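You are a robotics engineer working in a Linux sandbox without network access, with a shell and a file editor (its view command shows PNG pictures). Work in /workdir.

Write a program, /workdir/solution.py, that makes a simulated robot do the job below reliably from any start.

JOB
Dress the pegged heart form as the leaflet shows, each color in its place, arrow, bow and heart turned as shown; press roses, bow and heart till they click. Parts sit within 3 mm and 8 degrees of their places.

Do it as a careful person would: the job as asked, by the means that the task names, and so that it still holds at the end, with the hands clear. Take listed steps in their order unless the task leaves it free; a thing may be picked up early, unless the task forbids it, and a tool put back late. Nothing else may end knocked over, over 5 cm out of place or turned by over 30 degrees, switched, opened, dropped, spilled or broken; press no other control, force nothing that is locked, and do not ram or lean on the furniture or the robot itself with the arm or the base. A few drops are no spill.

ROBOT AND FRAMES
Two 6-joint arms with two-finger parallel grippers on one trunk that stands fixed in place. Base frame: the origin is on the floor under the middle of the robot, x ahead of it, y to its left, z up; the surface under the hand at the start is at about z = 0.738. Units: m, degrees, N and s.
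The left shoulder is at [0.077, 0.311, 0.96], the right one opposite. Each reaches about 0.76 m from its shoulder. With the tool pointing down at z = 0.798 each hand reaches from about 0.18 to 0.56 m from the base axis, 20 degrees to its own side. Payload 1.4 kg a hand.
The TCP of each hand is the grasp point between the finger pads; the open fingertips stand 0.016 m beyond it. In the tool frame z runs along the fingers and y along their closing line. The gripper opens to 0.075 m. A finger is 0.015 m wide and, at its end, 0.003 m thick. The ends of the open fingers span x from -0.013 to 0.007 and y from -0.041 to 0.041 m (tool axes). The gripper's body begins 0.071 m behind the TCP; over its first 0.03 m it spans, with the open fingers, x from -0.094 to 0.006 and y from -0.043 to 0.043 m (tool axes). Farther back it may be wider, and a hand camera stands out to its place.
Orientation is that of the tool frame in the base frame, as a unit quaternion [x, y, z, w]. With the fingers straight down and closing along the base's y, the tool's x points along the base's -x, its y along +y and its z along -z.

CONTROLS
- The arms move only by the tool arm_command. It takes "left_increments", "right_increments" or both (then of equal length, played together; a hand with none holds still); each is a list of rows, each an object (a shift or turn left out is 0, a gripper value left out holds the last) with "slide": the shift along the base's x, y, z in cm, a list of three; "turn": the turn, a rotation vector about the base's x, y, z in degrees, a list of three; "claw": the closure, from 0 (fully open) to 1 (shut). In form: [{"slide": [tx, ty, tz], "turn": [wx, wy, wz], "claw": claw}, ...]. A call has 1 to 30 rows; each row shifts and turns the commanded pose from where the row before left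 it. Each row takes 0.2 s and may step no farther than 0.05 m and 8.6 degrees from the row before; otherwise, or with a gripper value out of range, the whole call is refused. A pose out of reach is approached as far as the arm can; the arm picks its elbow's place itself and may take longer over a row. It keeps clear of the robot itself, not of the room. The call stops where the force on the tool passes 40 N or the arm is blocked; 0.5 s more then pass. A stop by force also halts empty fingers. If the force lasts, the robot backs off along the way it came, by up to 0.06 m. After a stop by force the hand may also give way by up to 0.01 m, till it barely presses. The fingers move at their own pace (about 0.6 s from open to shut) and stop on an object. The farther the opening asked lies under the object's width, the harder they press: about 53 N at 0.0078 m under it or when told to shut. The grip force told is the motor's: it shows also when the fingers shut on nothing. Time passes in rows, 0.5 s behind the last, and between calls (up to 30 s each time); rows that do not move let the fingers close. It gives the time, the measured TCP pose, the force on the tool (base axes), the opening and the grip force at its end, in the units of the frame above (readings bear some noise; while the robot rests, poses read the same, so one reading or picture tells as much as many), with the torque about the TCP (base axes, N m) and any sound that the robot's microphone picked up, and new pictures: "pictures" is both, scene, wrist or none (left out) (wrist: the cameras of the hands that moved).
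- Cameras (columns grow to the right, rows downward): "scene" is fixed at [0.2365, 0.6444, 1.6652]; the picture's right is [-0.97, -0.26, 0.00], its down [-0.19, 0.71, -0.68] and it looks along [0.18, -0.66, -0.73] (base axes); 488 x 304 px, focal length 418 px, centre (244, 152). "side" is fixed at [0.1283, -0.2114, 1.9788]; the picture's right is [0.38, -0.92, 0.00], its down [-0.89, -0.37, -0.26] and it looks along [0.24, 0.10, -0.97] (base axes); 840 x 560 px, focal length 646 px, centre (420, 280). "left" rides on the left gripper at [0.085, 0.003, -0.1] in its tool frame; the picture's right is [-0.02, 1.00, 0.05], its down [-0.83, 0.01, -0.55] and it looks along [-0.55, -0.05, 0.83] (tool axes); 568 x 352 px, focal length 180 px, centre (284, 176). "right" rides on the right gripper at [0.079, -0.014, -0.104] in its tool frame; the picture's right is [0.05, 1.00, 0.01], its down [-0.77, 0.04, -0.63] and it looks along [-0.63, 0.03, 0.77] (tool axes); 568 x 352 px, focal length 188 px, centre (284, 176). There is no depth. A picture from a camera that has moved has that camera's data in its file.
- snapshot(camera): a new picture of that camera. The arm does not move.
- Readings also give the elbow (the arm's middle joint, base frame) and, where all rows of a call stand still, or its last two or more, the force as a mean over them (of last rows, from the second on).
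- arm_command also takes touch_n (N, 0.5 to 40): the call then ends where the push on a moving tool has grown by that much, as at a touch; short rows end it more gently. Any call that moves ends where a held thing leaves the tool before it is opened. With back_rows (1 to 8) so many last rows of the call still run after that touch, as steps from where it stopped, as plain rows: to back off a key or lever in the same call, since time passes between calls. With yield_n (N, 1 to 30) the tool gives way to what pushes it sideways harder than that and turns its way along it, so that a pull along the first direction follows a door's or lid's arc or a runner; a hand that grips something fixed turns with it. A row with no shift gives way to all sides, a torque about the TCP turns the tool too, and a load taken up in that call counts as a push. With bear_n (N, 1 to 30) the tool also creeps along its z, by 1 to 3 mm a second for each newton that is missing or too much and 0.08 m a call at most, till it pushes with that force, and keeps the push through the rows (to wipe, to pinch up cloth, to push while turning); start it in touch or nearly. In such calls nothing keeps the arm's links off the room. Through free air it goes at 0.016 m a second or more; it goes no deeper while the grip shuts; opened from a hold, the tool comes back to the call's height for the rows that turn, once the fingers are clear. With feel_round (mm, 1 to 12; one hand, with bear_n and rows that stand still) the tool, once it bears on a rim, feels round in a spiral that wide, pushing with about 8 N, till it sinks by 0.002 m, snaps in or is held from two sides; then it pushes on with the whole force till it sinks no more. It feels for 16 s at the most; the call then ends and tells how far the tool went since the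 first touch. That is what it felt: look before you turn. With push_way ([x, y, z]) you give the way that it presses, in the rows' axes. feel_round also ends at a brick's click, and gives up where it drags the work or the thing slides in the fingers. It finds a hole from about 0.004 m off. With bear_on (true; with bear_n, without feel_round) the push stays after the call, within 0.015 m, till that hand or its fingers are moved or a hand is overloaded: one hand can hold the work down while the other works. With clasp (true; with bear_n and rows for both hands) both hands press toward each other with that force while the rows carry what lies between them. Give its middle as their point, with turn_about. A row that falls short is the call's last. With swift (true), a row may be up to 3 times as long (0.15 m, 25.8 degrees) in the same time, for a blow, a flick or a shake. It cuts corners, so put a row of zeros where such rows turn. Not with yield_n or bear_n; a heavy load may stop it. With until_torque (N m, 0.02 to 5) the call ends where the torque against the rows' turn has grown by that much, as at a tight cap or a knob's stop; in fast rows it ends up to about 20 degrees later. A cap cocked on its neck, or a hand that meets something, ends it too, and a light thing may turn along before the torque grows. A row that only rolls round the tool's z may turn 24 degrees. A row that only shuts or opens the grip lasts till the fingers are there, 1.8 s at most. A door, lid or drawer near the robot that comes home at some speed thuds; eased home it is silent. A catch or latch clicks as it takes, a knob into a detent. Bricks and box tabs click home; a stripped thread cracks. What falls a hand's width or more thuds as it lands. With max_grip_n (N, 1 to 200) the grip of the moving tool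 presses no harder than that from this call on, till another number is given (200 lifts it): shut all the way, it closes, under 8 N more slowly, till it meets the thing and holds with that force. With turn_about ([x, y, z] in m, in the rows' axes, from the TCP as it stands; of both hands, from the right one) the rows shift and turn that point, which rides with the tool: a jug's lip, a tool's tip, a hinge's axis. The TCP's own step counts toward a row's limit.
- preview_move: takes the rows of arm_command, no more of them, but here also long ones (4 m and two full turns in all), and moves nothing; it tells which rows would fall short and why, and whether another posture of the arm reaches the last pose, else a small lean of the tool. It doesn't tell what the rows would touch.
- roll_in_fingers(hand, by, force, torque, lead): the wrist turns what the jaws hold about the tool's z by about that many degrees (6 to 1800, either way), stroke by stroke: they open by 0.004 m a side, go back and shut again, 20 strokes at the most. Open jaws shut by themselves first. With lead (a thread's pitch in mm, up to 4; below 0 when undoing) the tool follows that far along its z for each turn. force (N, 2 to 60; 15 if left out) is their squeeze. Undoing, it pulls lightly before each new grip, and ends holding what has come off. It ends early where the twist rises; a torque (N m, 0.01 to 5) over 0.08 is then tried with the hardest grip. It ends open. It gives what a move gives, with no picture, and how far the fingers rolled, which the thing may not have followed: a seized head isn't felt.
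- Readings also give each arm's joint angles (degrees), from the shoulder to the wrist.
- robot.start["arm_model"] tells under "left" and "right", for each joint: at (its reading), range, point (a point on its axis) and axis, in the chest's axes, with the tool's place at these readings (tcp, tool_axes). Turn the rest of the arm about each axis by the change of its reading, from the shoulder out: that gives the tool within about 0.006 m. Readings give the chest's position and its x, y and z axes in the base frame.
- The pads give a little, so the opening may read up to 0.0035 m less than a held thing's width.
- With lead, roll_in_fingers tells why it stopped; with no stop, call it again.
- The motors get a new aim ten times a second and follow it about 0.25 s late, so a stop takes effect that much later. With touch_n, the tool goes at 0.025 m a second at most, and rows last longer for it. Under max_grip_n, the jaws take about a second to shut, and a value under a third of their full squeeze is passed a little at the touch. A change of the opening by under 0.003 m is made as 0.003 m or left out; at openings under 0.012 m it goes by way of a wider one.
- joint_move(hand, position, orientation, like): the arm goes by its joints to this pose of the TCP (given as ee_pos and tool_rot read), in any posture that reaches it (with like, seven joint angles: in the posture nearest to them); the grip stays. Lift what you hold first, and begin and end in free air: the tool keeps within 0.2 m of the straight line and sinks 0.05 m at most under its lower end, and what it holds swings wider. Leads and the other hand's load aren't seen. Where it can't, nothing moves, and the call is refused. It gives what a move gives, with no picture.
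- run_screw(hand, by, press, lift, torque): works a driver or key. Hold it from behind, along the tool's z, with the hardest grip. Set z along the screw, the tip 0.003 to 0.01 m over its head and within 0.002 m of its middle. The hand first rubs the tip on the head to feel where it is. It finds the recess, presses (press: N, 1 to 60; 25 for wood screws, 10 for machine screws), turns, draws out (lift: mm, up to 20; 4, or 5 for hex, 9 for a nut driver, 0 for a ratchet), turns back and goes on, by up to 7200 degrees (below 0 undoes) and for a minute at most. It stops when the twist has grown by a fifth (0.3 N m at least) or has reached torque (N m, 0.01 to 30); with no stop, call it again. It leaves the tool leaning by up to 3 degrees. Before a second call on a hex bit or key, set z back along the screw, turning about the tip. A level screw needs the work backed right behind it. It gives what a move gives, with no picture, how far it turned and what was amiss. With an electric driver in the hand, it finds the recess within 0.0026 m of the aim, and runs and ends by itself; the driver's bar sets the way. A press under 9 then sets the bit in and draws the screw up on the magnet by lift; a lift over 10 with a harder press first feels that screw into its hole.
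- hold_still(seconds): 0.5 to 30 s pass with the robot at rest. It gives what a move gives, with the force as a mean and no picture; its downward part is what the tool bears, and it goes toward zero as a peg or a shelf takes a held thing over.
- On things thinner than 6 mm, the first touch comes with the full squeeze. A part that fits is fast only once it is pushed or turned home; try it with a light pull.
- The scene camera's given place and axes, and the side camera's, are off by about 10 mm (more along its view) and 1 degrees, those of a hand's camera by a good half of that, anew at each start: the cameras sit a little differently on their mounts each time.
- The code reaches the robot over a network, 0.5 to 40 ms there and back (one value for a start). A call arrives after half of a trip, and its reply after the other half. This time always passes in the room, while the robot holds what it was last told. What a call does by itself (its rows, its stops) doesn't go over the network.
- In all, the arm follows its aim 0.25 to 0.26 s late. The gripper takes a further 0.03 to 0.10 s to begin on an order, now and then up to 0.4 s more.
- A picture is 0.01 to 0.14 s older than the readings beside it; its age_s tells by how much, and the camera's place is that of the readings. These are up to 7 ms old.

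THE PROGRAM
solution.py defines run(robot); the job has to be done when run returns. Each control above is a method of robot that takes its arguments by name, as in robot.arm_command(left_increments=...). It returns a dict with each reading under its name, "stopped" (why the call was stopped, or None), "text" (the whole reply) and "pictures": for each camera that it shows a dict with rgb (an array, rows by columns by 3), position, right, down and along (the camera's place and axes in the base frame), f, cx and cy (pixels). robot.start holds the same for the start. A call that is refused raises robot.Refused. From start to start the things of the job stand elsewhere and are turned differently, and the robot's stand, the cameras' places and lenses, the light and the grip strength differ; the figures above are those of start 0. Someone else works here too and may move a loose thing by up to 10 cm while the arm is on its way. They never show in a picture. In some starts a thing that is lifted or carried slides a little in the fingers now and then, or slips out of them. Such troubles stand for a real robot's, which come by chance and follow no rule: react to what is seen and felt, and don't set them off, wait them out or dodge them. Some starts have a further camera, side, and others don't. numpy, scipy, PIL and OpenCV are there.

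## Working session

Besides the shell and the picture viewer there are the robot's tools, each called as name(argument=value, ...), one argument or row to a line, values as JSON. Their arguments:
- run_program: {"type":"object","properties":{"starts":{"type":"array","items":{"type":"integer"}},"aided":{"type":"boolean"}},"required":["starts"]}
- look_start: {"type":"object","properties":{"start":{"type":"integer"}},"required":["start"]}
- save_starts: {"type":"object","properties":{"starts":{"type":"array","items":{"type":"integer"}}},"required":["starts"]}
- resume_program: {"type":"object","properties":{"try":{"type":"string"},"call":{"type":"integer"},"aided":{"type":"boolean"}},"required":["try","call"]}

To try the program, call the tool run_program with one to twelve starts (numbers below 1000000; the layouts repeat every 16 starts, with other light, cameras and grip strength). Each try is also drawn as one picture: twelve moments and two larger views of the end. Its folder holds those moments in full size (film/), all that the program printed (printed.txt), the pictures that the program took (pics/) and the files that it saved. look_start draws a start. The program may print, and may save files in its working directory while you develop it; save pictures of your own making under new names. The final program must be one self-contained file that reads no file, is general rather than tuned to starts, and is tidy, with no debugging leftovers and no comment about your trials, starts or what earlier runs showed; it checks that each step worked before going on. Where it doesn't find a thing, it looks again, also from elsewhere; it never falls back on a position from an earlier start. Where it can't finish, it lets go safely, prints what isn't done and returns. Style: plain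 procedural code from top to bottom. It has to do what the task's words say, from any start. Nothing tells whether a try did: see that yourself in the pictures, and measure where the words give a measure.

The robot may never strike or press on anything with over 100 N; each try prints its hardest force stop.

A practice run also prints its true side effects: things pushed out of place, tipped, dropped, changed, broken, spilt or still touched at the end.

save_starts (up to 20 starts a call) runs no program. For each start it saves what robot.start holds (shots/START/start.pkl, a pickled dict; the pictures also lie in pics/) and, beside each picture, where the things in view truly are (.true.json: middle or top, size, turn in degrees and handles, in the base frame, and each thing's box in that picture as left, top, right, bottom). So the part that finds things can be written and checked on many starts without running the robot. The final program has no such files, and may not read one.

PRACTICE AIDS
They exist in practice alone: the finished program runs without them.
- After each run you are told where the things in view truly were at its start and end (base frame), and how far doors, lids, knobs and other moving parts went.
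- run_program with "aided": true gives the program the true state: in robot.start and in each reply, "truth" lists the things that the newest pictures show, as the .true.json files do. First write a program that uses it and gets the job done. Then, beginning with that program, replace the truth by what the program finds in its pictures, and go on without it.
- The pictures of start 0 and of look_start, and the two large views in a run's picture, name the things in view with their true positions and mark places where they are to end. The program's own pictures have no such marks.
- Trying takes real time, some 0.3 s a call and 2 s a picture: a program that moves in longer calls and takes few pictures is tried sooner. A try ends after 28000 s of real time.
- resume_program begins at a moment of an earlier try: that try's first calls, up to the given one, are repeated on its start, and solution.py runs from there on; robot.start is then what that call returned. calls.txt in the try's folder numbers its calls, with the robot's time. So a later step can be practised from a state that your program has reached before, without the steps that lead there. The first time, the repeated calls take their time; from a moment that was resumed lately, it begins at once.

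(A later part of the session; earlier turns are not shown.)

```bash
cd /workdir && cat src/70_handle.py src/80_job.py
```

```text
# ---------------------------------------------------------------- handling

LEVERS = {"rose": 0.0, "heart": 0.02, "bow": 0.02, "arrow": 0.116}


def unhidden(world, view, part):
    """The view without the parts that stand in front of this one, or that look like it."""
    def distance(each):
        return norm(each["pose"][:2, 3] - view["camera"][:2, 3])
    return hidden_by(world, view, [each for each in world["parts"] if each is not part and each["kind"] != "arrow" and (
        distance(each) < distance(part) or MATERIALS[each["name"]] == MATERIALS[part["name"]])], 1)


def sight_part(world, view, part, reach):
    """Measures a lying part afresh. Tells whether it still lies there."""
    view = unhidden(world, view, part)
    rough, agreement, _ = fit_colours(world, part["name"], part["pose"], [view], reach)
    pose, share = fit_part(world, part["kind"], rough, [view], FLAT / 2, (4, 2.5, 1.5))
    note("sight", show(between(part["pose"], rough))[:2], agreement, show(between(rough, pose))[[0, 1, 5]], share)  #D
    shot(world, view, [(part["kind"], pose)], "sight")  #D
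    if agreement > 0.15:
        part["pose"] = pose if share > 0.4 and lean(pose) < 15 * DEG else rough
    return agreement > 0.15


def vanished(world, view):
    """The loose parts in whose places the picture shows bare ground."""
    masks = [cover(view, [carry(part["pose"], corners) for _, corners in pieces_of(world, part["kind"])]) * view["free"]
             for part in loose_parts(world)]
    return [part for part, mask in zip(loose_parts(world), masks)
            if best_views([view], middle_of(world, part["name"], part["pose"]), 1)
            and (material(view, "ground") * mask).sum() > 0.8 * mask.sum() + 30]


def check_grip(world, arm):
    """Measures how the part sits in the fingers. Gives the picture."""
    view, part = look(arm), arm["load"]
    upward = arm["pose"][2, :3]
    ahead = unit(np.cross([0, 1, 0], upward))
    pivot = frame([0, 0, 0], np.array([ahead, np.cross(upward, ahead), upward]).T)
    spread = np.array([3 * MM, 3 * MM, 0.1 * MM, DEG, DEG, 0.01 * DEG])
    if part["kind"] != "rose":
        spread = np.array([3 * MM, 3 * MM, 0.3 * MM, 2 * DEG, 1 * DEG, 6 * DEG])
    rough, agreement, _ = fit_colours(world, part["name"], arm["grip"], [in_hand(view)], 0.012, pivot[:3, :2].T)
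    grip, share = max((fit_part(world, part["kind"], start, [in_hand(view)], spread, (4, 2.5, 1.5), pivot)
                       for start in (arm["grip"], rough)), key=lambda fit: fit[1])
    note("grip", show(between(inv(pivot) @ arm["grip"], inv(pivot) @ rough))[:2], agreement, show(between(inv(pivot) @ arm["grip"], inv(pivot) @ grip)), share, arm["width"], true_tilt(world, part))  #D
    if arm["width"] < 8 * MM:
        raise RuntimeError("the part has left the fingers")
    arm["grip"], part["pose"] = grip, arm["pose"] @ grip
    return view


def pick(world, move):
    """Picks a part up. Tells whether it lay as expected; if not, it has been looked for again."""
    arm, part = move["arm"], move["part"]
    park(world, other_arm(world, arm))
    travel(world, arm, raised(part["pose"] @ inv(move["grip"]), 0.05), opening_for(move["width"]), 2, picture=True)
    for height, reach in ((0.025, 0.016), (0, 0.008), (None, 0.008)):
        view = look(arm)
        gone = vanished(world, view) if sight_part(world, view, part, reach) else [part]
        if gone:
            note("GONE", [each["name"] for each in gone])  #D
            look_again(world, gone)
            return False
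        if height is not None:
            glide(arm, raised(part["pose"] @ inv(move["grip"]), height), 0.007, rest=2, picture=True)
    goal = part["pose"] @ inv(move["grip"])
    note("down", show(between(goal, arm["pose"])))  #D
    steer(arm, np.eye(4), goal, LEVERS[part["kind"]] / 3, 1.0 * MM, goal[:3, 2])
    command(arm, [arm["joints"]], 0, rest=3, picture=True)
    if abs(arm["width"] + MM - move["width"]) > 7 * MM:
        note("width", arm["width"], move["width"])  #D
        raise RuntimeError("the fingers did not close on the " + part["name"])
    arm.update(load=part, grip=inv(arm["pose"]) @ part["pose"], clicks=0)
    check_grip(world, arm)
    glide(arm, raised(arm["pose"], 0.04))
    return True


def locate_place(world, view, place):
    """Where this picture shows a place on the form."""
    spread = np.repeat([4 * MM, 0.7 * DEG], 3)
    form, share = fit_work(world, view, world["form"], world["form"] @ place, spread, (7, 4, 2, 1.5))
    note("form", show(between(world["form"] @ place, form @ place)), share)  #D
    return form @ place


def lower(arm, seat, top):
    """Lets the part down: by the shoulder alone till it is past the peg's top, then straight on to its seat."""
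    point = (arm["pose"] @ arm["grip"])[:3, 3]
    motion, start = motion_matrix(arm, arm["joints"], point)[:3], arm["joints"] + np.eye(6)[1] * 1.1 * FRICTION[1]
    middle = min(top - 3 * MM, point[2])
    entered = start + np.eye(6)[1] * (middle - point[2]) / motion[2, 1]
    seated = entered + np.linalg.lstsq(motion * [0, 1, 0, 1, 0, 0], UP * (seat - 2 * MM - middle), rcond=1e-6)[0]
    command(arm, [*np.linspace(start, entered, 4), *np.linspace(entered, seated, 4)], picture=True)


def press(arm, forces):
    """Pushes the held part straight down, harder and harder, till it clicks. Tells whether it did."""
    joints = arm["joints"]
    give = motion_matrix(arm, joints, (arm["pose"] @ arm["grip"])[:3, 3])[2] / STIFFNESS
    for force in forces:
        command(arm, np.linspace(arm["aim"], joints - force * give, 3)[1:], rest=2)
        if arm["clicks"] > 0:
            break
    note("pressed", force, arm["force"], arm["clicks"] > 0)  #D
    command(arm, np.linspace(arm["aim"], joints, 4)[1:])
    return arm["clicks"] > 0


def seat(world, move, place):
    """Puts the held part on its peg and presses it home. Tells whether it is."""
    arm, part, size = move["arm"], move["part"], world["scale"] * MM
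    turn = inv(world["form"] @ place) @ move["goal"]
    travel(world, arm, raised(move["goal"] @ inv(arm["grip"]), 0.045), rest=2, picture=True)
    goal = locate_place(world, check_grip(world, arm), place) @ turn
    glide(arm, raised(goal @ inv(arm["grip"]), 0.015), 0.007, rest=1)
    command(arm, [arm["joints"]], picture=True)
    goal = locate_place(world, check_grip(world, arm), place) @ turn
    for attempt in range(6):
        top = raised(goal, 9.2 * size)
        note("before", show(between(goal, part["pose"])))  #D
        steer(arm, arm["grip"], top, LEVERS[part["kind"]], 0.45 * MM)
        lower(arm, goal[2, 3], top[2, 3])
        view = check_grip(world, arm)
        goal = locate_place(world, view, place) @ turn
        note("LOWERED", attempt, show(between(goal, part["pose"])), arm["force"])  #D
        shot(world, view, [(part["kind"], part["pose"]), ("peg", goal)], "low")  #D
        height = part["pose"][2, 3] - goal[2, 3]
        if arm["clicks"] > 0:
            return True
        if height < 4.5 * MM:
            if part["kind"] == "arrow":
                press(arm, (5,))
                return True
            if press(arm, (10, 15, 20, 26, 32)):
                return True
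        else:
            # It rests on the peg's top, which tells how far from the camera it is.
            ray = part["pose"][:3, 3] - view["camera"][:3, 3]
            part["pose"][:3, 3] += ray * np.clip(9.2 * size - height, -4 * MM, 4 * MM) / ray[2]
            arm["grip"] = inv(arm["pose"]) @ part["pose"]
    return False


def let_go(arm):
    arm["load"] = None
    command(arm, [arm["joints"]], opening_for(arm["width"]), rest=2)
    glide(arm, raised(arm["pose"], 0.05), rest=1, picture=True)


def set_down(world, move):
    """Puts the held part down on the board or the table, and sees how it has come to lie."""
    arm, part = move["arm"], move["part"]
    tool = move["goal"] @ inv(move["grip"])
    travel(world, arm, raised(tool, 0.04), rest=2, picture=True)
    check_grip(world, arm)
    for step in (0.007, 0.003):
        gap = part_balls(part["kind"], part["pose"], world["scale"])[:, 2].min() - ground_height(world, tool[:3, 3])
        if gap > 2 * MM:
            glide(arm, frame([*tool[:2, 3], arm["pose"][2, 3] - gap], tool[:3, :3]), step, rest=1)
    note("set down", show(between(move["goal"], part["pose"])), arm["force"])  #D
    let_go(arm)
    part["pose"] = move["rest"]
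    if lean(part["pose"]) > 15 * DEG or not sight_part(world, look(arm), part, 0.016):
        look_again(world, [part])


# ---------------------------------------------------------------- the job

def is_done(world, step):
    return any(part.get("step") == step for part in world["parts"])


def make_way(world, parts, target):
    """Brings one of these parts to where it can be taken better, or else clears a neighbour away."""
    neighbours = [each for each in loose_parts(world) if each["name"] != parts[0]["name"]
                  and norm(each["pose"][:3, 3] - parts[0]["pose"][:3, 3]) < 0.11]
    for part in parts + sorted(neighbours, key=lambda each: norm(each["pose"][:3, 3] - parts[0]["pose"][:3, 3])):
        move = relay_move(world, part, target)
        if move:
            note("===== relay", describe(move), move["goal"][:2, 3] * 100, lean(move["goal"]) / DEG)  #D
            if pick(world, move):
                set_down(world, move)
            return
    raise RuntimeError("no way to take the " + parts[0]["name"])


def work_on(world, step):
    """Does the next thing that a step of the leaflet needs."""
    name, place = step[0], place_of(world, step[1])
    parts = [part for part in loose_parts(world) if part["name"] == name]
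    if not parts:
        raise RuntimeError("no " + name + " in sight")
    doubtful = [part for part in parts if lean(part["pose"]) > 15 * DEG and not part.get("seen close")]
    moves = [direct_move(world, part, part["pose"], world["form"] @ place) for part in parts]
    move = min(filter(None, moves), key=lambda move: move["cost"], default=None)
    move and note("=====", describe(move))  #D
    if move is None and doubtful:
        look_again(world, doubtful[:1])
    elif move is None:
        make_way(world, parts, world["form"] @ place)
    elif pick(world, move):
        if not seat(world, move, place):
            raise RuntimeError("the " + name + " does not go home")
        move["part"].update(step=step, place=place)
        let_go(move["arm"])
        move["part"]["pose"] = world["form"] @ place


def free_hands(world):
    """Puts down what a hand still holds, and lifts the hands clear."""
    for arm in world["arms"].values():
        part = arm["load"]
        if part and "place" not in part and arm["width"] > 8 * MM and not arm["clicks"]:
            glide(arm, raised(arm["pose"], 0.04))
            move = relay_move(world, part, world["form"])
            if move:
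                set_down(world, move)
        if arm["load"] or arm["pose"][2, 3] < world["table"] + 0.09:
            let_go(arm)


def do_step(world, step):
    """Works on a step till it is done, taking stock after every mishap."""
    mishaps, shaken = 0, False
    for _ in range(20):
        if is_done(world, step) or mishaps > 5:
            return
        try:
            if shaken:
                free_hands(world)
                take_stock(world)
                shaken = False
            save_world(world)  #D
            work_on(world, step)
        except world["mishaps"] as mishap:
            print("Trying again:", mishap)
            note("MISHAP", mishap)  #D
            mishaps, shaken = mishaps + 1, True


def run(robot):
    robot = wrap_robot(robot)  #D
    world = dict(arms={name: new_arm(robot, name) for name in ("left", "right")}, furniture=[], parts=[],
                 form=frame([0, 0, TABLE_HEIGHT + 0.028]), table=TABLE_HEIGHT + 0.04,
                 chance=np.random.default_rng(1), mishaps=(RuntimeError, robot.Refused))
    views = get_bearings(world)
    map_room(world, views)
    find_parts(world, views)
    for step in STEPS:
        do_step(world, step)
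    for arm in world["arms"].values():
        park(world, arm)
```

```bash
cd /workdir && cat src/30_vision.py src/50_parts.py
```

```text
# ---------------------------------------------------------------- pictures

def project(view, points, camera=None):
    camera = view["camera"] if camera is None else camera
    local = (np.asarray(points) - camera[:3, 3]) @ camera[:3, :3]
    return local[..., :2] / np.maximum(local[..., 2:], 5 * MM) * view["f"] + view["centre"]


def rays(view, pixels):
    flat = (np.asarray(pixels, float) - view["centre"]) / view["f"]
    return np.concatenate([flat, np.ones_like(flat[..., :1])], -1) @ view["camera"][:3, :3].T


def on_level(view, pixels, height):
    """Where the rays through these pixels meet a level plane."""
    eye, ways = view["camera"][:3, 3], rays(view, pixels)
    return eye + ways * (height - eye[2]) / np.minimum(ways[..., 2:], -1e-3)


def sample(image, pixels):
    """The image's values at these pixels; zero outside it."""
    pixels = np.asarray(pixels, np.float32)
    if not pixels.size:
        return np.zeros(pixels.shape[:-1] + image.shape[2:])
    values = cv2.remap(image, pixels.reshape(len(pixels), -1, 2), None, cv2.INTER_LINEAR)
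    return values.reshape(pixels.shape[:-1] + image.shape[2:])


def cover(view, pieces, margin=0):
    """Mask of what convex pieces, given by their corners, hide in the picture."""
    mask = np.zeros(view["rgb"].shape[:2], np.uint8)
    for piece in pieces:
        if ((piece - view["camera"][:3, 3]) @ view["camera"][:3, 2]).max() > 0.02:
            corners = np.clip(project(view, piece), -2000, 2000)
            cv2.fillConvexPoly(mask, cv2.convexHull(np.int32(np.round(corners * 8))), 1, shift=3)
    return cv2.dilate(mask, np.ones((2 * margin + 1,) * 2, np.uint8)) > 0


def gripper_pieces(arm):
    """The gripper as convex pieces in the tool frame."""
    half = arm["width"] / MM / 2
    tip = np.array([[8, 0, 14], [8, 2, 14], [-8, 0, 15], [-45, 0, -31], [8, 7, -15], [8, 0, -23]])
    root = np.array([[8, 7, -15], [8, 0, -15], [8, 25, -55], [8, 25, -72], [8, 0, -72], [-45, 0, -31],
                     [-68, 0, -65], [-68, 25, -72]])
    pieces = [(piece + [0, half, 0]) * [1, side, 1] for piece in (tip, root) for side in (1, -1)]
    pieces.append(box((7, -20), (-22 - half, 38 - half), (-65, -78)))
    pieces.append(np.vstack([box((-6, -80), (-52, 52), (-71, -113)), box((-14, -80), (-32, 32), (-170,))]))
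    return [piece * [1, -arm["side"], 1] * MM for piece in pieces]


PLATE = [box((0, 0.16), (y, y + 0.087), (-0.17, -0.09)) for y in np.arange(-5, 5) * 0.087]


def place_view(view, arm):
    """Sets the camera's pose, and the part of the picture that the gripper leaves free."""
    view["tool"] = true_pose(arm, view["joints"], view["slack"])
    view["camera"] = view["tool"] @ arm["mount"]
    free = ~cover(view, [carry(view["tool"], piece) for piece in view["gripper"]], 2)
    free &= ~cover(view, [piece + arm["chest"] for piece in PLATE], 4)
    view["free"] = np.pad(free[2:-2, 2:-2], 2).astype(np.float32)


def look(arm):
    """The hand camera's picture at the present pose."""
    if arm["picture"] is None:
        command(arm, [], rest=1, picture=True)
    picture, arm["picture"] = arm["picture"], None
    view = dict(rgb=picture["rgb"], f=picture["f"], centre=np.array([picture["cx"], picture["cy"]]) - 0.5,
                hand=arm["name"], joints=arm["joints"], slack=arm["slack"], width=arm["width"],
                gripper=gripper_pieces(arm), balance=arm["balance"], maps={})
    place_view(view, arm)
    return view


BOARD_COLOUR = np.float32([110, 119, 129])
TINTS = {"green": (-0.6, 1, -0.4), "warm": (1, 0, -1), "red": (1, -0.5, -0.5), "teal": (-1, 0.6, 0.4)}


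def tint(view, name):
    """Map of how strongly each pixel has a colour, whatever the brightness of the light."""
    if name not in view["maps"]:
        rgb = cv2.GaussianBlur(view["rgb"] * view["balance"], (0, 0), 0.6)
        grey = rgb.mean(2)
        if name == "dark":
            values = -np.log(grey + 40)
        elif name == "dark green":
            values = tint(view, "green") - 0.5 * grey / (cv2.GaussianBlur(grey, (0, 0), 8) + 10)
        elif name == "pale":
            values = tint(view, "red") + 0.5 * grey / (cv2.GaussianBlur(grey, (0, 0), 12) + 10)
        else:
            values = rgb @ np.float32(TINTS[name]) / (cv2.GaussianBlur(grey, (0, 0), 4) + 10)
        view["maps"][name] = values.astype(np.float32)
    return view["maps"][name]


def ramp(values, start, end):
    return np.clip((values - start) / (end - start), 0, 1)


def material(view, name):
    """Map of how surely each pixel shows a material, by its colour beside the board's."""
    if "materials" not in view["maps"]:
        rgb = cv2.GaussianBlur(view["rgb"] * view["balance"] / BOARD_COLOUR, (0, 0), 0.6) + 0.05
        redness, blueness, light = np.log([rgb[..., 0] / rgb[..., 1], rgb[..., 2] / rgb[..., 1], rgb.mean(2)])
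        hue, glare = redness + 0.6 * blueness, ramp((view["rgb"] + np.float32([0, 35, 35])).min(2), 245, 252)
        red, teal = ramp(redness, 0.6, 1.0), ramp(redness, -0.15, -0.35) * ramp(blueness - redness, -0.05, 0.1)
        warm = np.maximum(ramp(redness - 0.15 * blueness + 0.05 * light, 0.05, 0.1), glare)
        warm *= ramp(light, -1.1, -0.8) * ramp(hue, -0.15, -0.08) * (1 - red)
        pale = warm * np.maximum(ramp(hue, 0.11, 0.05), ramp(hue + 0.25 * light, 0.17, 0.25)).clip(0.4)
        ground = ramp(abs(redness + 0.02), 0.1, 0.06) * ramp(abs(blueness + 0.07), 0.2, 0.13) * ramp(light, -0.7, -0.4)
        view["maps"]["materials"] = {
            "red": red, "scarlet": red * ramp(light - 0.5 * redness, -1.45, -1.15), "teal": teal,
            "pale": pale, "pink": warm * ramp(hue, 0.06, 0.14), "white": pale * ramp(light, 0, 0.25),
            "socket": ramp(hue, -0.15, -0.25) * (1 - teal),
            "ground": ground * (1 - glare), "board": ground * ramp(blueness, -0.09, -0.04) * ramp(light, 0.4, 0.3)}
    return view["maps"]["materials"][name]


def find_edges(view, name, pixels, normals, reach):
    """Along each normal, the pixel where the map falls most steeply, and by how much it falls."""
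    if not len(pixels):
        return pixels, np.zeros(0)
    offsets = np.arange(-reach - 1.5, reach + 1.6, 0.5)
    values = sample(tint(view, name), pixels[:, None] + offsets[:, None] * normals[:, None])
    falls, offsets = (values[:, :-4] + values[:, 1:-3] - values[:, 3:-1] - values[:, 4:]) / 2, offsets[2:-2]
    peaks = (falls[:, 1:-1] >= falls[:, :-2]) & (falls[:, 1:-1] >= falls[:, 2:])
    best = np.argmax(peaks * falls[:, 1:-1] * (1 - 0.4 * (offsets[1:-1] / (reach + 0.5)) ** 2), 1)
    each = np.arange(len(best))
    before, at, after = falls[each, best], falls[each, best + 1], falls[each, best + 2]
    offset = offsets[best + 1] + np.clip(0.25 * (after - before) / np.maximum(2 * at - before - after, 1e-9), -0.5, 0.5)
    return pixels + offset[:, None] * normals, at * peaks[each, best]


def picture_normals(view, points, tangents):
    """Pixels of edge points, and there the direction to the right of the edge."""
    pixels = project(view, points)
    along = unit(project(view, points + 0.1 * MM * unit(tangents)) - pixels)
    return pixels, np.c_[-along[:, 1], along[:, 0]]


def robust_step(misses, x, spread, noise):
    """Improves x so that the misses (pixels) vanish, disregarding outliers; x is held to zero by its spread.

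    Gives x and the information matrix of the misses."""
    value, slope = jacobian(misses, x)
    slope, scaled, step = slope * spread, x / spread, np.zeros(len(x))
    for width in (4 * noise, 2 * noise, noise, noise):
        weights = 1 / (width ** 2 + (value + slope @ step) ** 2)
        information = slope.T @ (weights[:, None] * slope)
        step = -np.linalg.solve(information + np.eye(len(x)), slope.T @ (weights * value) + scaled)
    return x + step * spread, information / np.outer(spread, spread)


def silhouette(view, pieces, pose, spacing=2.0):
    """Points on the visible outline of convex pieces: for each piece its map's name, the points, their normals."""
    hulls = []
    for name, corners in pieces:
        placed = carry(pose, corners)
        depth = (placed - view["camera"][:3, 3]) @ view["camera"][:3, 2]
        if depth.min() > 0.02:
            pixels = project(view, placed)
            order = cv2.convexHull(pixels.astype(np.float32), returnPoints=False)[:, 0]
            sides = np.roll(pixels[order], -1, 0) - pixels[order]
            hulls.append(dict(name=name, corners=corners[order], pixels=pixels[order], lengths=norm(sides, axis=1),
                              normals=unit(np.c_[sides[:, 1], -sides[:, 0]]),
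                              distance=norm(placed.mean(0) - view["camera"][:3, 3])))
    outlines = []
    for hull in hulls:
        ends = np.cumsum(hull["lengths"])
        along = np.arange(spacing / 2, ends[-1], max(spacing, ends[-1] / 150))
        side = np.searchsorted(ends, along)
        share = ((ends[side] - along) / hull["lengths"][side])[:, None]
        points = share * hull["corners"][side] + (1 - share) * np.roll(hull["corners"], -1, 0)[side]
        normals = hull["normals"][side]
        outside = project(view, carry(pose, points)) + 1.5 * normals
        seen = np.ones(len(points), bool)
        for other in hulls:
            if other is not hull and (other["name"] == hull["name"] or other["distance"] < hull["distance"]):
                seen &= (outside @ other["normals"].T - (other["pixels"] * other["normals"]).sum(1)).max(1) > 0
        outlines.append((hull["name"], points[seen], normals[seen]))
    return outlines


def fit_edges(views, edges, pose, pivot, spread, reaches):
    """Lays a thing's edges on pictures, by shifting and turning it in the frame of the pivot.

    edges(view, pose) gives each kind of edge: its map's name, its points, and their normals in the picture, which are
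    the shorter the less they count. Gives the pose, its information matrix, how many points fit, and of how many."""
    change, lever = np.zeros(6), inv(pivot) @ pose
    for reach in reaches:
        placed, matches, tried = pivot @ twist(change) @ lever, [], 0
        for view in views:
            for name, points, normals in edges(view, placed):
                pixels, across = project(view, carry(placed, points)), unit(normals)
                seen = sample(view["free"], pixels[:, None] + across[:, None] * [[-1], [1]]).min(1) > 0.9
                found, fall = find_edges(view, name, pixels[seen], across[seen], reach)
                matches.append((view, *np.hsplit(np.c_[points[seen], found, normals[seen]][fall > 0.06], [3, 5])))
                tried += seen.sum()
        if tried < 8:
            return pose, np.zeros((6, 6)), 0, 8

        def misses(x):
            moved = pivot @ twist(x) @ lever
            return np.concatenate([((project(view, carry(moved, points)) - found) * normals).sum(1)
                                   for view, points, found, normals in matches])
        change, information = robust_step(misses, change, spread, max(0.4, reach / 5))
    return pivot @ twist(change) @ lever, information, (np.abs(misses(change)) < 0.75).sum(), tried


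# ---------------------------------------------------------------- finding the parts

FLAT = np.array([8 * MM, 8 * MM, 0.3 * MM, 0.1 * DEG, 0.1 * DEG, 10 * DEG])
LYING = {"rose": FLAT, "heart": FLAT, "bow": FLAT, "arrow": FLAT + [0, 0, 4 * MM, 4 * DEG, 2 * DEG, 0]}


def pieces_of(world, kind):
    return [(name, corners * world["scale"] * MM) for name, corners in SHAPES[kind]]


def middle_of(world, name, pose):
    return carry(pose, np.vstack([corners for _, corners in pieces_of(world, name.split()[-1])]).mean(0))


def in_hand(view):
    """The view as seen from the tool frame."""
    return dict(view, camera=inv(view["tool"]) @ view["camera"])


def outline_of(view, pieces, pose, kind):
    """A part's outline; that of a bloom counts for little, as its petals are uneven."""
    return [(name, points, normals * (0.15 if (kind, name) == ("rose", "pale") else 1))
            for name, points, normals in silhouette(view, pieces, pose)]


def fit_part(world, kind, pose, views, spread, reaches, pivot=None):
    """Lays a part's outline on pictures. Gives its pose, and the share of the outline that fits."""
    pieces = pieces_of(world, kind)
    pose, _, fitting, tried = fit_edges(views, lambda view, placed: outline_of(view, pieces, placed, kind), pose,
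                                        pose if pivot is None else pivot, spread, reaches)
    return pose, fitting / tried


def overlay(world, view, name, pose, reach):
    """Slides a part's colours over a picture. Gives the best shift (pixels), the area that agrees there less that
    which doesn't, the area in view, and the whole area."""
    eye = view["camera"][:3, 3]
    pieces = [(1 + (edge == "dark green"), carry(pose, corners)) for edge, corners in pieces_of(world, name.split()[-1])]
    pixels = np.clip(project(view, np.vstack([corners for _, corners in pieces])), -100, 800)
    low, size = np.floor(pixels.min(0)), np.int32(np.ptp(pixels, axis=0)) + 2
    labels = np.zeros(size[::-1], np.uint8)
    for label, corners in sorted(pieces, key=lambda piece: -norm(piece[1].mean(0) - eye)):
        hull = cv2.convexHull(np.int32(np.round(np.clip(project(view, corners) - low, -2000, 2000) * 8)))
        cv2.fillConvexPoly(labels, hull, label, shift=3)
    way = middle_of(world, name, pose) - eye
    reach = int(np.ceil(reach * view["f"] / norm(way)))
    window = np.dstack(np.meshgrid(*(np.arange(-reach, length + reach) for length in size))) + low
    free = sample(view["free"], window)
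    colour, socket, ground = (sample(material(view, shown), window) for shown in (MATERIALS[name], "socket", "ground"))
    gains = sum(cv2.matchTemplate(agreement * free, np.float32(labels == label), cv2.TM_CCORR)
                for label, agreement in ((1, 2 * colour - 1 - socket), (2, 3 * socket - ground)))
    areas = np.array([gains.max(), free[reach:-reach, reach:-reach][labels > 0].sum(), (labels > 0).sum()])
    shift = np.argwhere(gains >= areas[0] - 0.02 * areas[1]).mean(0)[::-1] - reach
    return shift, *(areas * (way @ view["camera"][:3, 2]) ** 3 / norm(way) / view["f"] ** 2)


def fit_colours(world, name, pose, views, reach, ways=np.eye(3)[:2]):
    """Shifts a part along two ways till its colours lie on the pictures.

    Gives its pose, how well they agree (from -1 to 1), and the mean area by which they do."""
    middle, matches = middle_of(world, name, pose), []
    for view in views:
        shift, gain, seen, whole = overlay(world, view, name, pose, reach)
        if seen > 0.2 * whole > 0:
            matches.append((view, project(view, middle) + shift, gain, seen))
    if not matches:
        return pose, -1.0, 0.0

    def misses(x):
        return np.concatenate([(project(view, middle + x @ ways) - pixel) * max(gain / seen, 0.1)
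                               for view, pixel, gain, seen in matches])
    change = robust_step(misses, np.zeros(2), np.full(2, 0.05), 1.0)[0]
    gain, seen = np.mean([match[2:] for match in matches], 0)
    return frame(pose[:3, 3] + change @ ways, pose[:3, :3]), gain / seen, gain


def hidden_by(world, view, parts, margin=2):
    """The view with these parts masked out."""
    pieces = [carry(part["pose"], corners) for part in parts for _, corners in pieces_of(world, part["kind"])]
    return dict(view, free=view["free"] * ~cover(view, pieces, margin))


def fit_work(world, view, pose, pivot, spread, reaches):
    """Lays the form, with its bare pegs and the parts that are on it, on a picture."""
    mounted, size = [part for part in world["parts"] if "place" in part], world["scale"] * MM
    pieces = [("dark green", layers(circle(PEG_RADIUS - 0.1, peg, 10), 0, 8.2) * size) for peg in PEGS]
    pieces += [("bloom" if (part["kind"], name) == ("rose", "pale") else name, carry(part["place"], corners))
               for part in mounted for name, corners in pieces_of(world, part["kind"])]

    def edges(view, placed):
        free = np.float32(~cover(view, [carry(placed, corners) for _, corners in pieces], 3))
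        outlines = [outline for outline in silhouette(view, pieces, placed, 3.0) if outline[0] != "bloom"]
        for name, points, normals in form_outline(view, placed, world["scale"]):
            seen = sample(free, project(view, carry(placed, points))[:, None])[:, 0] > 0.9
            outlines.append((name, points[seen], normals[seen]))
        return outlines
    view = hidden_by(world, view, [part for part in world["parts"] if "place" not in part], 4)
    pose, _, fitting, tried = fit_edges([view], edges, pose, pivot, spread, reaches)
    return pose, fitting / max(tried, 50)
```

```bash
cd /workdir && cat src/55_find.py dev.py; cat res.sh ed.py calls.py m.py
```

```text
# ---------------------------------------------------------------- searching the table

CELL, CORNER, CELLS = 2.5 * MM, np.array([-0.05, -1.05]), (420, 760)


def top_view(views, names, height):
    """Maps of materials on a level plane, blended from all pictures; steep and near ones count most."""
    sums = np.zeros((len(names) + 1, *CELLS[::-1]), np.float32)
    for view in views:
        size = view["free"].shape[::-1]
        lens = np.array([[view["f"], 0, view["centre"][0]], [0, view["f"], view["centre"][1]], [0, 0, 1]])
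        warp = lens @ inv(view["camera"])[:3] @ [[CELL, 0, CORNER[0]], [0, CELL, CORNER[1]], [0, 0, height], [0, 0, 1]]
        steep = -unit(rays(view, np.dstack(np.meshgrid(*np.linspace(0, size, 30).T))))[..., 2]
        weight = view["free"] * cv2.resize(np.float32((steep - 0.3).clip(0) ** 2 / (view["camera"][2, 3] - height)), size)
        sums += [cv2.warpPerspective(image, warp, CELLS, flags=cv2.INTER_LINEAR | cv2.WARP_INVERSE_MAP)
                 for image in [weight] + [weight * material(view, name) for name in names]]
    return sums[1:] / (sums[0] + 0.01)


def footprint(outlines, corner=CORNER, cells=CELLS, margin=0.0):
    """Mask of convex outlines, seen from above."""
    mask = np.ones(cells[::-1], np.uint8)
    for outline in outlines:
        cv2.fillConvexPoly(mask, cv2.convexHull(np.int32(np.round((outline[:, :2] - corner) / CELL * 8))), 0, shift=3)
    return cv2.distanceTransform(mask, cv2.DIST_L2, 3) <= margin / CELL


def match_outline(image, outlines, yaws, gap, rim):
    """For each cell, how much more the image shows inside a shape than in a rim round it, and at which yaw."""
    half = int((norm(np.vstack(outlines)[:, :2], axis=1).max() + gap + rim) / CELL) + 1
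    scores, turns = np.full(image.shape, -1.0, np.float32), np.zeros(image.shape)
    for yaw in yaws:
        inside, near, far = (footprint([outline @ spin(2, yaw).T for outline in outlines], -half * CELL,
                                       (2 * half + 1,) * 2, margin) for margin in (0, gap, gap + rim))
        score = cv2.filter2D(image, -1, np.float32(inside / inside.sum() - (far ^ near) / (far ^ near).sum()))
        turns[score > scores] = yaw
        scores = np.maximum(score, scores)
    return scores, turns


def peaks(scores, turns, count, apart):
    """The best matches that lie apart from each other: score and pose on the floor."""
    for _ in range(count):
        _, score, _, cell = cv2.minMaxLoc(scores)
        yield score, frame([*(CORNER + np.array(cell) * CELL), 0], spin(2, turns[cell[::-1]]))
        cv2.circle(scores, cell, int(apart / CELL), -1, -1)


def form_footprint(world, margin):
    return footprint([carry(world["form"], layers(band_line(HALF_BAND)[0], 0) * world["scale"] * MM)], margin=margin)


def region_round_form(world, image):
    """The convex outline of the area that a map shows round the form."""
    area, form = cv2.morphologyEx(np.uint8(image > 0.5), cv2.MORPH_OPEN, np.ones((5, 5))), form_footprint(world, 0)
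    labels = cv2.connectedComponents(cv2.dilate(area | form, np.ones((15, 15))))[1]
    cells = np.argwhere(area * (labels == labels[form][0]))[:, ::-1]
    return cv2.convexHull(np.float32(cells * CELL + CORNER))[:, 0]


def map_room(world, views):
    """Finds the outlines of board and table, and the leaflet, which leans back behind the form."""
    board, ground = top_view(views, ["board"], world["board"])[0], top_view(views, ["ground"], world["table"])[0]
    world["board outline"] = cv2.boxPoints(cv2.minAreaRect(region_round_form(world, board)))
    world["table outline"] = region_round_form(world, ground)
    foot, yaws = box((-LEAFLET_WIDTH / 2, LEAFLET_WIDTH / 2), (0, 0.03), (0,)), np.arange(-40, 41, 2) * DEG
    scores, turns = match_outline(np.where(form_footprint(world, 0.015), 0, 1 - ground), [foot],
                                  heading(world["form"]) + yaws, 0, 0.02)
    scores *= footprint([carry(world["form"], box((-0.3, 0.3), (0.1, 0.4), (0,)))])
    world["leaflet"] = raised(next(peaks(scores, turns, 1, 0))[1], world["table"])
    middle = world["leaflet"] @ frame([0, 0, 0], spin(0, -LEAFLET_LEAN)) @ frame([0, 0.1, LEAFLET_HEIGHT / 2])
    world["furniture"] = [block(middle, [LEAFLET_WIDTH / 2 + 0.015, 0.1, LEAFLET_HEIGHT / 2])]


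def ground_height(world, point):
    if gaps_to(blocks_of("form", world["form"], world["scale"]), np.r_[point[:2], world["board"] + MM, 0][None]).min() < 0:
        return world["form"][2, 3]
    return world["board" if depth_in(world["board outline"], point) > 0 else "table"]


def resting(world, kind, point, rotation):
    """The pose of a part that touches the ground, with its middle, or a rose with its bloom, over a point."""
    if kind != "rose":
        return frame([*point[:2], ground_height(world, point)], rotation)
    lowest = min((corners @ rotation[2]).min() for _, corners in pieces_of(world, kind))
    foot = point - rotation[:, 2] * BLOOM_HEIGHT * world["scale"] * MM
    return frame([*foot[:2], ground_height(world, point) - lowest], rotation)


def best_views(views, point, count):
    """The nearest pictures that show a point freely."""
    around = layers(circle(0.02, count=6), 0) + point
    views = [view for view in views if sample(view["free"], project(view, around)[:, None]).mean() > 0.8]
    return sorted(views, key=lambda view: norm(view["camera"][:3, 3] - point))[:count]


def settle_rose(world, name, point, views):
    """Tells from pictures how the rose near a point lies: upright, on its bloom, or on its side."""
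    def tried(point, yaw, tilt, reach):
        pose = resting(world, "rose", point, spin(2, yaw * DEG) @ spin(1, tilt * DEG))
        pose, _, gain = fit_colours(world, name, pose, views, reach)
        score = gain / (0.8 * BLOOM_WIDTH * size) ** 2 - ROSE_TILTS[tilt]
        return dict(score=score, yaw=yaw, tilt=tilt, pose=pose, point=carry(pose, UP * BLOOM_HEIGHT * size))

    def best(ways):
        return max(ways, key=lambda way: way["score"])
    size = world["scale"] * MM
    rough = [best(tried(point, yaw, tilt, 0.015) for yaw in (range(0, 360, 45) if tilt % 180 else [0]))
             for tilt in ROSE_TILTS]
    fine = [best(tried(way["point"], way["yaw"] + turn, way["tilt"], 0.003)
                 for turn in (range(-24, 25, 8) if way["tilt"] % 180 else [0]))
            for way in rough if way["score"] > best(rough)["score"] - 0.15]
    note("rose", [(w["tilt"], round(w["score"], 2)) for w in rough + fine])  #D
    return best(fine)["pose"]


def candidates(world, views, name):
    """Poses at which the pictures show a loose part that looks like this one, the surest first."""
    kind, size = name.split()[-1], world["scale"] * MM
    if kind == "rose":
        images = [top_view(views, [MATERIALS[name], "socket"], world["board"] + height * size) for height in (6, 22)]
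        images = [np.maximum(bloom, socket * ramp(cv2.blur(bloom, (15, 15)), 0.15, 0.35)) for bloom, socket in images]
        scores, turns = np.max([match_outline(image, [layers(circle(18), 0) * size], [0], 0.008, 0.01)
                                for image in images], 0)
    else:
        shown, step = {"arrow": ("white", 2), "bow": ("teal", 10), "heart": ("scarlet", 10)}[kind]
        scores, turns = match_outline(top_view(views, [shown], world["board"] + 9 * size)[0],
                                      [corners for _, corners in pieces_of(world, kind)],
                                      np.arange(0, 180 if kind == "arrow" else 360, step) * DEG, 0.003, 0.01)
    taken = [carry(part["pose"], corners) for part in world["parts"] for _, corners in pieces_of(world, part["kind"])]
    taken.append(carry(world["leaflet"], box((-LEAFLET_WIDTH / 2, LEAFLET_WIDTH / 2), (0.005, 0.5), (0,))))
    scores *= (footprint([world["table outline"]], margin=0.01) & footprint([world["board outline"]], margin=0.3)
               & ~footprint(taken, margin=0.005))
    found = [dict(kind=kind, pose=resting(world, kind, pose[:3, 3], pose[:3, :3]))
             for score, pose in peaks(scores, turns, 12 if kind == "rose" else 3, 0.034) if score > 0.25]
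    for guess in found:
        pose = guess["pose"]
        seen = best_views(views, middle_of(world, name, pose), 6)
        if kind == "rose":
            others = [other for other in found + world["parts"] if other is not guess]
            seen = [hidden_by(world, view, others, 0) for view in seen]
            pose = settle_rose(world, name, pose[:3, 3], seen)
        else:
            pose, _ = max((fit_part(world, kind, pose @ frame([0, 0, 0], spin(2, turn * DEG)), seen, LYING[kind],
                                    (6, 4, 2, 1.5)) for turn in ((0, 180) if kind == "arrow" else (-15, 0, 15))),
                          key=lambda fit: fit[1])
        agreement = fit_colours(world, name, pose, seen, 0.003)[1]
        note("found", name, pose[:3, 3] * 100, round(heading(pose) / DEG), round(lean(pose) / DEG), agreement)  #D
        if agreement > 0.1:
            yield pose


def pinkness(world, views, pose):
    """The share of a pale bloom that is pink."""
    bloom = carry(pose, pieces_of(world, "rose")[1][1])
    masks = [(view, cover(view, [bloom]) * view["free"]) for view in best_views(views, bloom.mean(0), 5)]
    return np.median([(material(view, "pink") * mask).sum() / (1 + (material(view, "pale") * mask).sum())
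                      for view, mask in masks])


def loose_parts(world):
    return [part for part in world["parts"] if "place" not in part]


def forget(world, parts):
    world["parts"] = [part for part in world["parts"] if not any(part is each for each in parts)]


def lacking(world, name):
    return sum(step[0] == name for step in STEPS) - sum(part["name"] == name for part in world["parts"])


def find_parts(world, views):
    """Finds the parts whose whereabouts are not known."""
    for names in (["arrow"], ["bow"], ["heart"], ["red rose"], ["cream rose", "pink rose"]):
        poses = candidates(world, views, names[0])
        while any(lacking(world, name) for name in names) and (pose := next(poses, None)) is not None:
            name = names[int(len(names) > 1 and pinkness(world, views, pose) > 0.3)]
            len(names) > 1 and note("pinkness", pinkness(world, views, pose))  #D
            if lacking(world, name):
                world["parts"].append(dict(name=name, kind=name.split()[-1], pose=pose))


def look_again(world, parts):
    """Searches for these parts anew, from close by where the first of them was."""
    point = middle_of(world, parts[0]["name"], parts[0]["pose"])
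    arm = min(world["arms"].values(), key=lambda arm: abs(norm((point - arm["base"])[:2]) - 0.35))
    views = study(world, arm, point, 0.02, 4)
    forget(world, parts)
    known = len(world["parts"])
    find_parts(world, views)
    for part in world["parts"][known:]:
        part["seen close"] = norm(part["pose"][:3, 3] - point) < 0.06


def find_form_again(world, views):
    """Corrects the form's pose, in case that it was moved."""
    size = world["scale"] * MM
    leaves = [layers(circle(1) * [14, 7] @ spin(2, slant * DEG)[:2, :2].T + [x, y], 0) * size for x, y, slant in LEAVES]
    scores, turns = match_outline(top_view(views, ["socket"], world["form"][2, 3])[0], leaves,
                                  heading(world["form"]) + np.arange(-45, 46, 1.5) * DEG, 0.003, 0.006)
    scores *= footprint([world["form"][None, :3, 3]], margin=0.15)
    score, pose = next(peaks(scores, turns, 1, 0))
    change = between(world["form"], raised(pose, world["form"][2, 3]))
    note("form again", score, show(change))  #D
    if score > 0.15 and (norm(change[:3]) > 5 * MM or abs(change[5]) > 2 * DEG):
        move_form(world, nudged(world["form"], change))


def move_form(world, pose):
    world["form"] = pose
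    for part in world["parts"]:
        if "place" in part:
            part["pose"] = pose @ part["place"]


def take_stock(world):
    """Looks over the whole table and finds the form and all loose parts anew."""
    views = survey(world)
    find_form_again(world, views)
    forget(world, loose_parts(world))
    for part in world["parts"]:
        seen = best_views(views, middle_of(world, part["name"], part["pose"]), 4)
        note("mounted", part["name"], fit_colours(world, part["name"], part["pose"], seen, 0.006)[1])  #D
        if seen and fit_colours(world, part["name"], part["pose"], seen, 0.006)[1] < -0.1:
            forget(world, [part])
    find_parts(world, views)

# ---- development only
import pickle as _pk, time as _time
np.set_printoptions(precision=2,suppress=True,linewidth=200)
class Rec:
    def __init__(s,robot):
        s.r=robot;s.start=robot.start;s.Refused=robot.Refused;s.f=open('calls.pkl','wb');s.last=robot.start;s.n=0;s.t=robot.start.get('t',0);s.put('start',{},robot.start)
    def put(s,name,k,r):
        r=dict(r);r['pictures']={a:dict(b,rgb=cv2.imencode('.png',b['rgb'],[cv2.IMWRITE_PNG_COMPRESSION,1])[1]) for a,b in r.get('pictures',{}).items()}
        _pk.dump((name,k,r),s.f);s.f.flush()
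    def __getattr__(s,name):
        def f(**k):
            try: r=getattr(s.r,name)(**k)
            except s.Refused as e:
                s.put(name,k,{'refused':str(e)});note('REFUSED',name,str(e)[:200]);raise
            s.n+=1;s.put(name,k,r);s.last=r;s.t=r.get('t',s.t)
            x=[l for l in r['text'].split('\n') if not l.startswith(('t:','left_','right_','chest','left joints','right joints'))]
            if name!='preview_move' and (x or r['stopped']): note('  reply:',r['stopped'],x)
            return r
        return f
_log=open('log.txt','w');_R=[None]
def note(*a):
    print(f'[{_R[0].n} {_R[0].t:.0f}]' if _R[0] else '',*[round(float(x),4) if isinstance(x,(float,np.floating)) else x for x in a],file=_log,flush=True)
def wrap_robot(robot):
    _R[0]=Rec(robot);return _R[0]
def things(name): return [t for t in _R[0].last.get('truth',[]) if t['name'].endswith(name)]
def tool_at(p,yaw,tilt): return frame(p,spin(2,yaw*DEG)@spin(1,-tilt*DEG)@DOWN)
def save_world(world):
    w=dict(world,arms={k:dict(a,robot=None,picture=None) for k,a in world['arms'].items()},mishaps=None)
    _pk.dump(w,open(f'w{_R[0].n}.pkl','wb'))
def load_world(robot,path):
    w=_pk.load(open(path,'rb'));w['mishaps']=(RuntimeError,robot.Refused);w.setdefault('chance',np.random.default_rng(1))
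    for a in w['arms'].values(): a['robot']=robot;a.setdefault('lead',np.array([FRICTION,FRICTION]))
    return w
def describe(m):
    a=m['arm'];T=m['part']['pose']@inv(m['grip']);U=m['goal']@inv(m['grip'])
    return f"{m['part']['name']} {m['part']['pose'][:2,3]*100} {a['name'][0].upper()} tilt{np.degrees(np.arcsin(-T[2,0])):.0f}>{np.degrees(np.arcsin(-U[2,0])):.0f} roll{readings_for(a,T)[5]/DEG:.0f}>{readings_for(a,U)[5]/DEG:.0f}"+(f" w{m['width']/MM:.0f} x{inv(m['grip'])[0,3]/MM:.0f} bank{np.degrees(np.arcsin(T[2,1])):.0f}" if m['part']['kind']!='rose' else '')+f" ={m['cost']:.1f}"
def truth_parts(world,T=None):
    T=T or _R[0].last['truth'];f=[t for t in T if 'form' in t['name']]
    if f and 'G' not in world: f=f[0];world['G']=world['form']@inv(frame([*f['centre'][:2],f['foot_top_z'][0]+.02*world['scale']],spin(2,f['yaw']*DEG)))
    o=[];s=world['scale']*MM
    for t in T:
        k=t['name'].split()[-1]
        if k in SHAPES:
            off,dy={'rose':((0,0),0),'heart':((0,0),-24.3),'bow':((-4,12.5),0),'arrow':((1,0),0)}[k]
            o.append(dict(kind=k,pose=world['G']@frame(t['centre'],spin(2,t['yaw']*DEG)@spin(0,t['tilt']*DEG))@frame([off[0]*s,off[1]*s,-t['size'][2]/2],spin(2,dy*DEG))))
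    return o
_shots=[0]
def shot(world,view,items,tag='',half=None):
    P=[project(view,carry(T,p)) for k,T in items for _,p,_ in silhouette(view,pieces_of(world,k) if k!='peg' else [('x',layers(circle(2.5),0,9)*MM)],T)]
    uv=np.vstack(P) if P else view['centre'][None];c=(uv.min(0)+uv.max(0))/2;h=half or np.abs(uv-c).max()*1.2+6
    im=cv2.warpAffine(view['rgb'],np.array([[h/150,0,c[0]-h],[0,h/150,c[1]-h]]),(300,300),flags=cv2.INTER_CUBIC|cv2.WARP_INVERSE_MAP)
    for u in (uv-c+h)*150/h: cv2.circle(im,(int(u[0]+.5),int(u[1]+.5)),0,(255,255,0))
    im=im[::-1,::-1,::-1].copy();cv2.putText(im,f'{_R[0].n if _R[0] else ""} {tag}',(3,14),0,.45,(255,255,0));cv2.imwrite(f's{_shots[0]:03d}.png',im);_shots[0]+=1
def show(c): return np.asarray(c)*np.repeat([1e3,1/DEG],3)
def true_tilt(world,part):
    T=things(part['kind'])
    if not T: return ''
    t=min(T,key=lambda t:norm(t['centre']-part['pose'][:3,3]));return f"true tilt {t['tilt']} yaw {t['yaw']} mine {lean(part['pose'])/DEG:.1f}"
def start_truth(i):
    import json,glob
    o=[]
    for f in glob.glob(f'/workdir/shots/{i}/pics/*.true.json'):
        for t in json.load(open(f))['things']:
            t.pop('box',None)
            if t not in o:o.append(t)
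    return o
# usage: res.sh WORLDFILE CALL [first:last steps]
cat > e_res.py <<X
def run(robot):
    robot=wrap_robot(robot);robot.n=$2;world=load_world(robot,'/workdir/$1')
    for step in STEPS[${3:-:}]: do_step(world,step)
    for arm in world["arms"].values(): park(world, arm)
X
python3 build.py dev.py e_res.py
import glob
def F(f): return glob.glob(f'/workdir/src/{f}*')[0] if f[0].isdigit() else '/workdir/'+f
def sub(f,a,b,new):
    f=F(f);s=open(f).read();i=s.index(a);j=s.index(b,i+1) if b else len(s);open(f,'w').write(s[:i]+new+s[j:])
def rep(f,a,b):
    f=F(f);s=open(f).read();assert s.count(a)==1,(f,a,s.count(a));open(f,'w').write(s.replace(a,b))
import pickle,cv2
def calls(d,pics=False):
    f=open(f'/workdir/runs/{d}/calls.pkl','rb')
    while True:
        try: n,k,r=pickle.load(f)
        except (EOFError,pickle.UnpicklingError): return
        if pics:
            for p in r.get('pictures',{}).values(): p['rgb']=cv2.imdecode(p['rgb'],1)
        yield n,k,r
import sys,numpy as np,cv2
from PIL import Image
def mont(ims,cols,out,scale=1.0):
    ims=[np.array(Image.open(i).convert('RGB')) if isinstance(i,str) else i for i in ims]
    ims=[np.dstack([i]*3) if i.ndim==2 else i for i in ims]
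    if scale!=1: ims=[cv2.resize(i,None,fx=scale,fy=scale,interpolation=cv2.INTER_CUBIC if scale>1 else cv2.INTER_AREA) for i in ims]
    h=max(i.shape[0] for i in ims);w=max(i.shape[1] for i in ims)
    rows=(len(ims)+cols-1)//cols
    o=np.zeros((rows*h,cols*w,3),np.uint8)
    for k,i in enumerate(ims): o[k//cols*h:k//cols*h+i.shape[0],k%cols*w:k%cols*w+i.shape[1]]=i
    Image.fromarray(o).save(out)
if __name__=='__main__':
    mont(sys.argv[3:],int(sys.argv[1]),'/workdir/v/m.png',float(sys.argv[2]))
```

```bash
cd /workdir && wc -l runs/017_start*/log.txt; grep -n "=====\|MISHAP\|GONE\|width" runs/017_start9/log.txt | cut -c1-220 | head -60
```

```text
  1036 runs/017_start0/log.txt
   478 runs/017_start4/log.txt
  1407 runs/017_start9/log.txt
  2921 total
34:[45 121] ===== red rose [43.7  -3.65] R tilt20>20 roll-0>-0 =0.6
54:[67 176] ===== red rose [ 34.93 -12.16] R tilt20>20 roll-0>-0 =0.6
74:[103 231] ===== red rose [ 24.21 -10.91] R tilt20>20 roll30>79 =1.7
93:[127 271] ===== cream rose [43.35  5.28] R tilt20>20 roll-0>29 =0.9
113:[150 312] ===== cream rose [25.69  3.49] R tilt20>20 roll-0>-45 =0.9
133:[181 364] ===== cream rose [ 53.71 -12.74] R tilt20>20 roll-0>-47 =0.9
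148:[199 397] ===== cream rose [36.53 12.12] R tilt20>20 roll-0>30 =1.2
173:[228 443] ===== pink rose [33.8   5.34] R tilt20>20 roll-0>60 =1.1
178:[242 470] width 0.0 0.0435
179:[242 470] MISHAP the fingers did not close on the pink rose
211:[254 492] ===== pink rose [33.83  5.21] R tilt20>20 roll-0>60 =1.1
214:[255 498] GONE ['pink rose']
219:[260 513] ===== pink rose [33.71  5.18] R tilt20>20 roll-0>60 =1.1
222:[262 520] GONE ['pink rose']
227:[267 537] ===== pink rose [33.62  5.2 ] R tilt20>20 roll-0>60 =1.1
230:[269 544] GONE ['pink rose']
235:[274 559] ===== pink rose [33.69  5.19] R tilt20>20 roll-0>60 =1.1
238:[276 567] GONE ['pink rose']
243:[281 583] ===== pink rose [33.74  5.14] R tilt20>20 roll-0>60 =1.1
246:[283 591] GONE ['pink rose']
251:[288 604] ===== pink rose [33.75  5.21] R tilt20>20 roll-0>60 =1.1
254:[290 612] GONE ['pink rose']
259:[295 628] ===== pink rose [33.65  5.22] R tilt20>20 roll-0>60 =1.1
262:[297 636] GONE ['pink rose']
268:[302 652] ===== pink rose [33.62  5.3 ] R tilt20>20 roll-0>60 =1.1
271:[304 660] GONE ['pink rose']
276:[309 674] ===== pink rose [33.69  5.02] R tilt20>20 roll-0>60 =1.1
279:[311 682] GONE ['pink rose']
284:[316 699] ===== pink rose [33.74  5.13] R tilt20>20 roll-0>60 =1.1
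287:[318 706] GONE ['pink rose']
292:[323 722] ===== pink rose [33.67  5.17] R tilt20>20 roll-0>60 =1.1
295:[325 730] GONE ['pink rose']
300:[330 746] ===== pink rose [33.74  5.22] R tilt20>20 roll-0>60 =1.1
303:[332 754] GONE ['pink rose']
308:[337 772] ===== pink rose [33.67  5.29] R tilt20>20 roll-0>60 =1.1
311:[339 780] GONE ['pink rose']
316:[344 795] ===== pink rose [33.62  5.25] R tilt20>20 roll-0>60 =1.1
319:[346 803] GONE ['pink rose']
325:[351 817] ===== pink rose [33.72  5.28] R tilt20>20 roll-0>60 =1.1
328:[353 826] GONE ['pink rose']
333:[358 840] ===== pink rose [33.74  5.08] R tilt20>20 roll-0>60 =1.1
336:[360 848] GONE ['pink rose']
341:[365 863] ===== pink rose [33.74  5.16] R tilt20>20 roll-0>60 =1.1
344:[367 870] GONE ['pink rose']
349:[372 886] ===== pink rose [33.66  5.13] R tilt20>20 roll-0>60 =1.1
352:[374 893] GONE ['pink rose']
357:[379 909] ===== pink rose [33.74  5.2 ] R tilt20>20 roll-0>60 =1.1
360:[381 918] GONE ['pink rose']
365:[386 934] ===== pink rose [33.67  5.17] R tilt20>20 roll-0>-77 =1.2
368:[388 941] GONE ['pink rose']
374:[393 957] ===== pink rose [33.7   5.15] R tilt20>20 roll-0>-77 =1.2
377:[395 965] GONE ['pink rose']
383:[400 979] ===== pink rose [33.67  5.18] R tilt20>20 roll-0>-77 =1.2
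386:[402 988] GONE ['pink rose']
391:[407 1003] ===== pink rose [33.69  5.07] R tilt20>20 roll-0>-77 =1.2
394:[409 1011] GONE ['pink rose']
399:[414 1028] ===== pink rose [33.67  5.26] R tilt20>20 roll-0>-77 =1.2
402:[416 1035] GONE ['pink rose']
407:[421 1050] ===== pink rose [33.75  5.18] R tilt20>20 roll-0>-77 =1.2
410:[423 1058] GONE ['pink rose']
```

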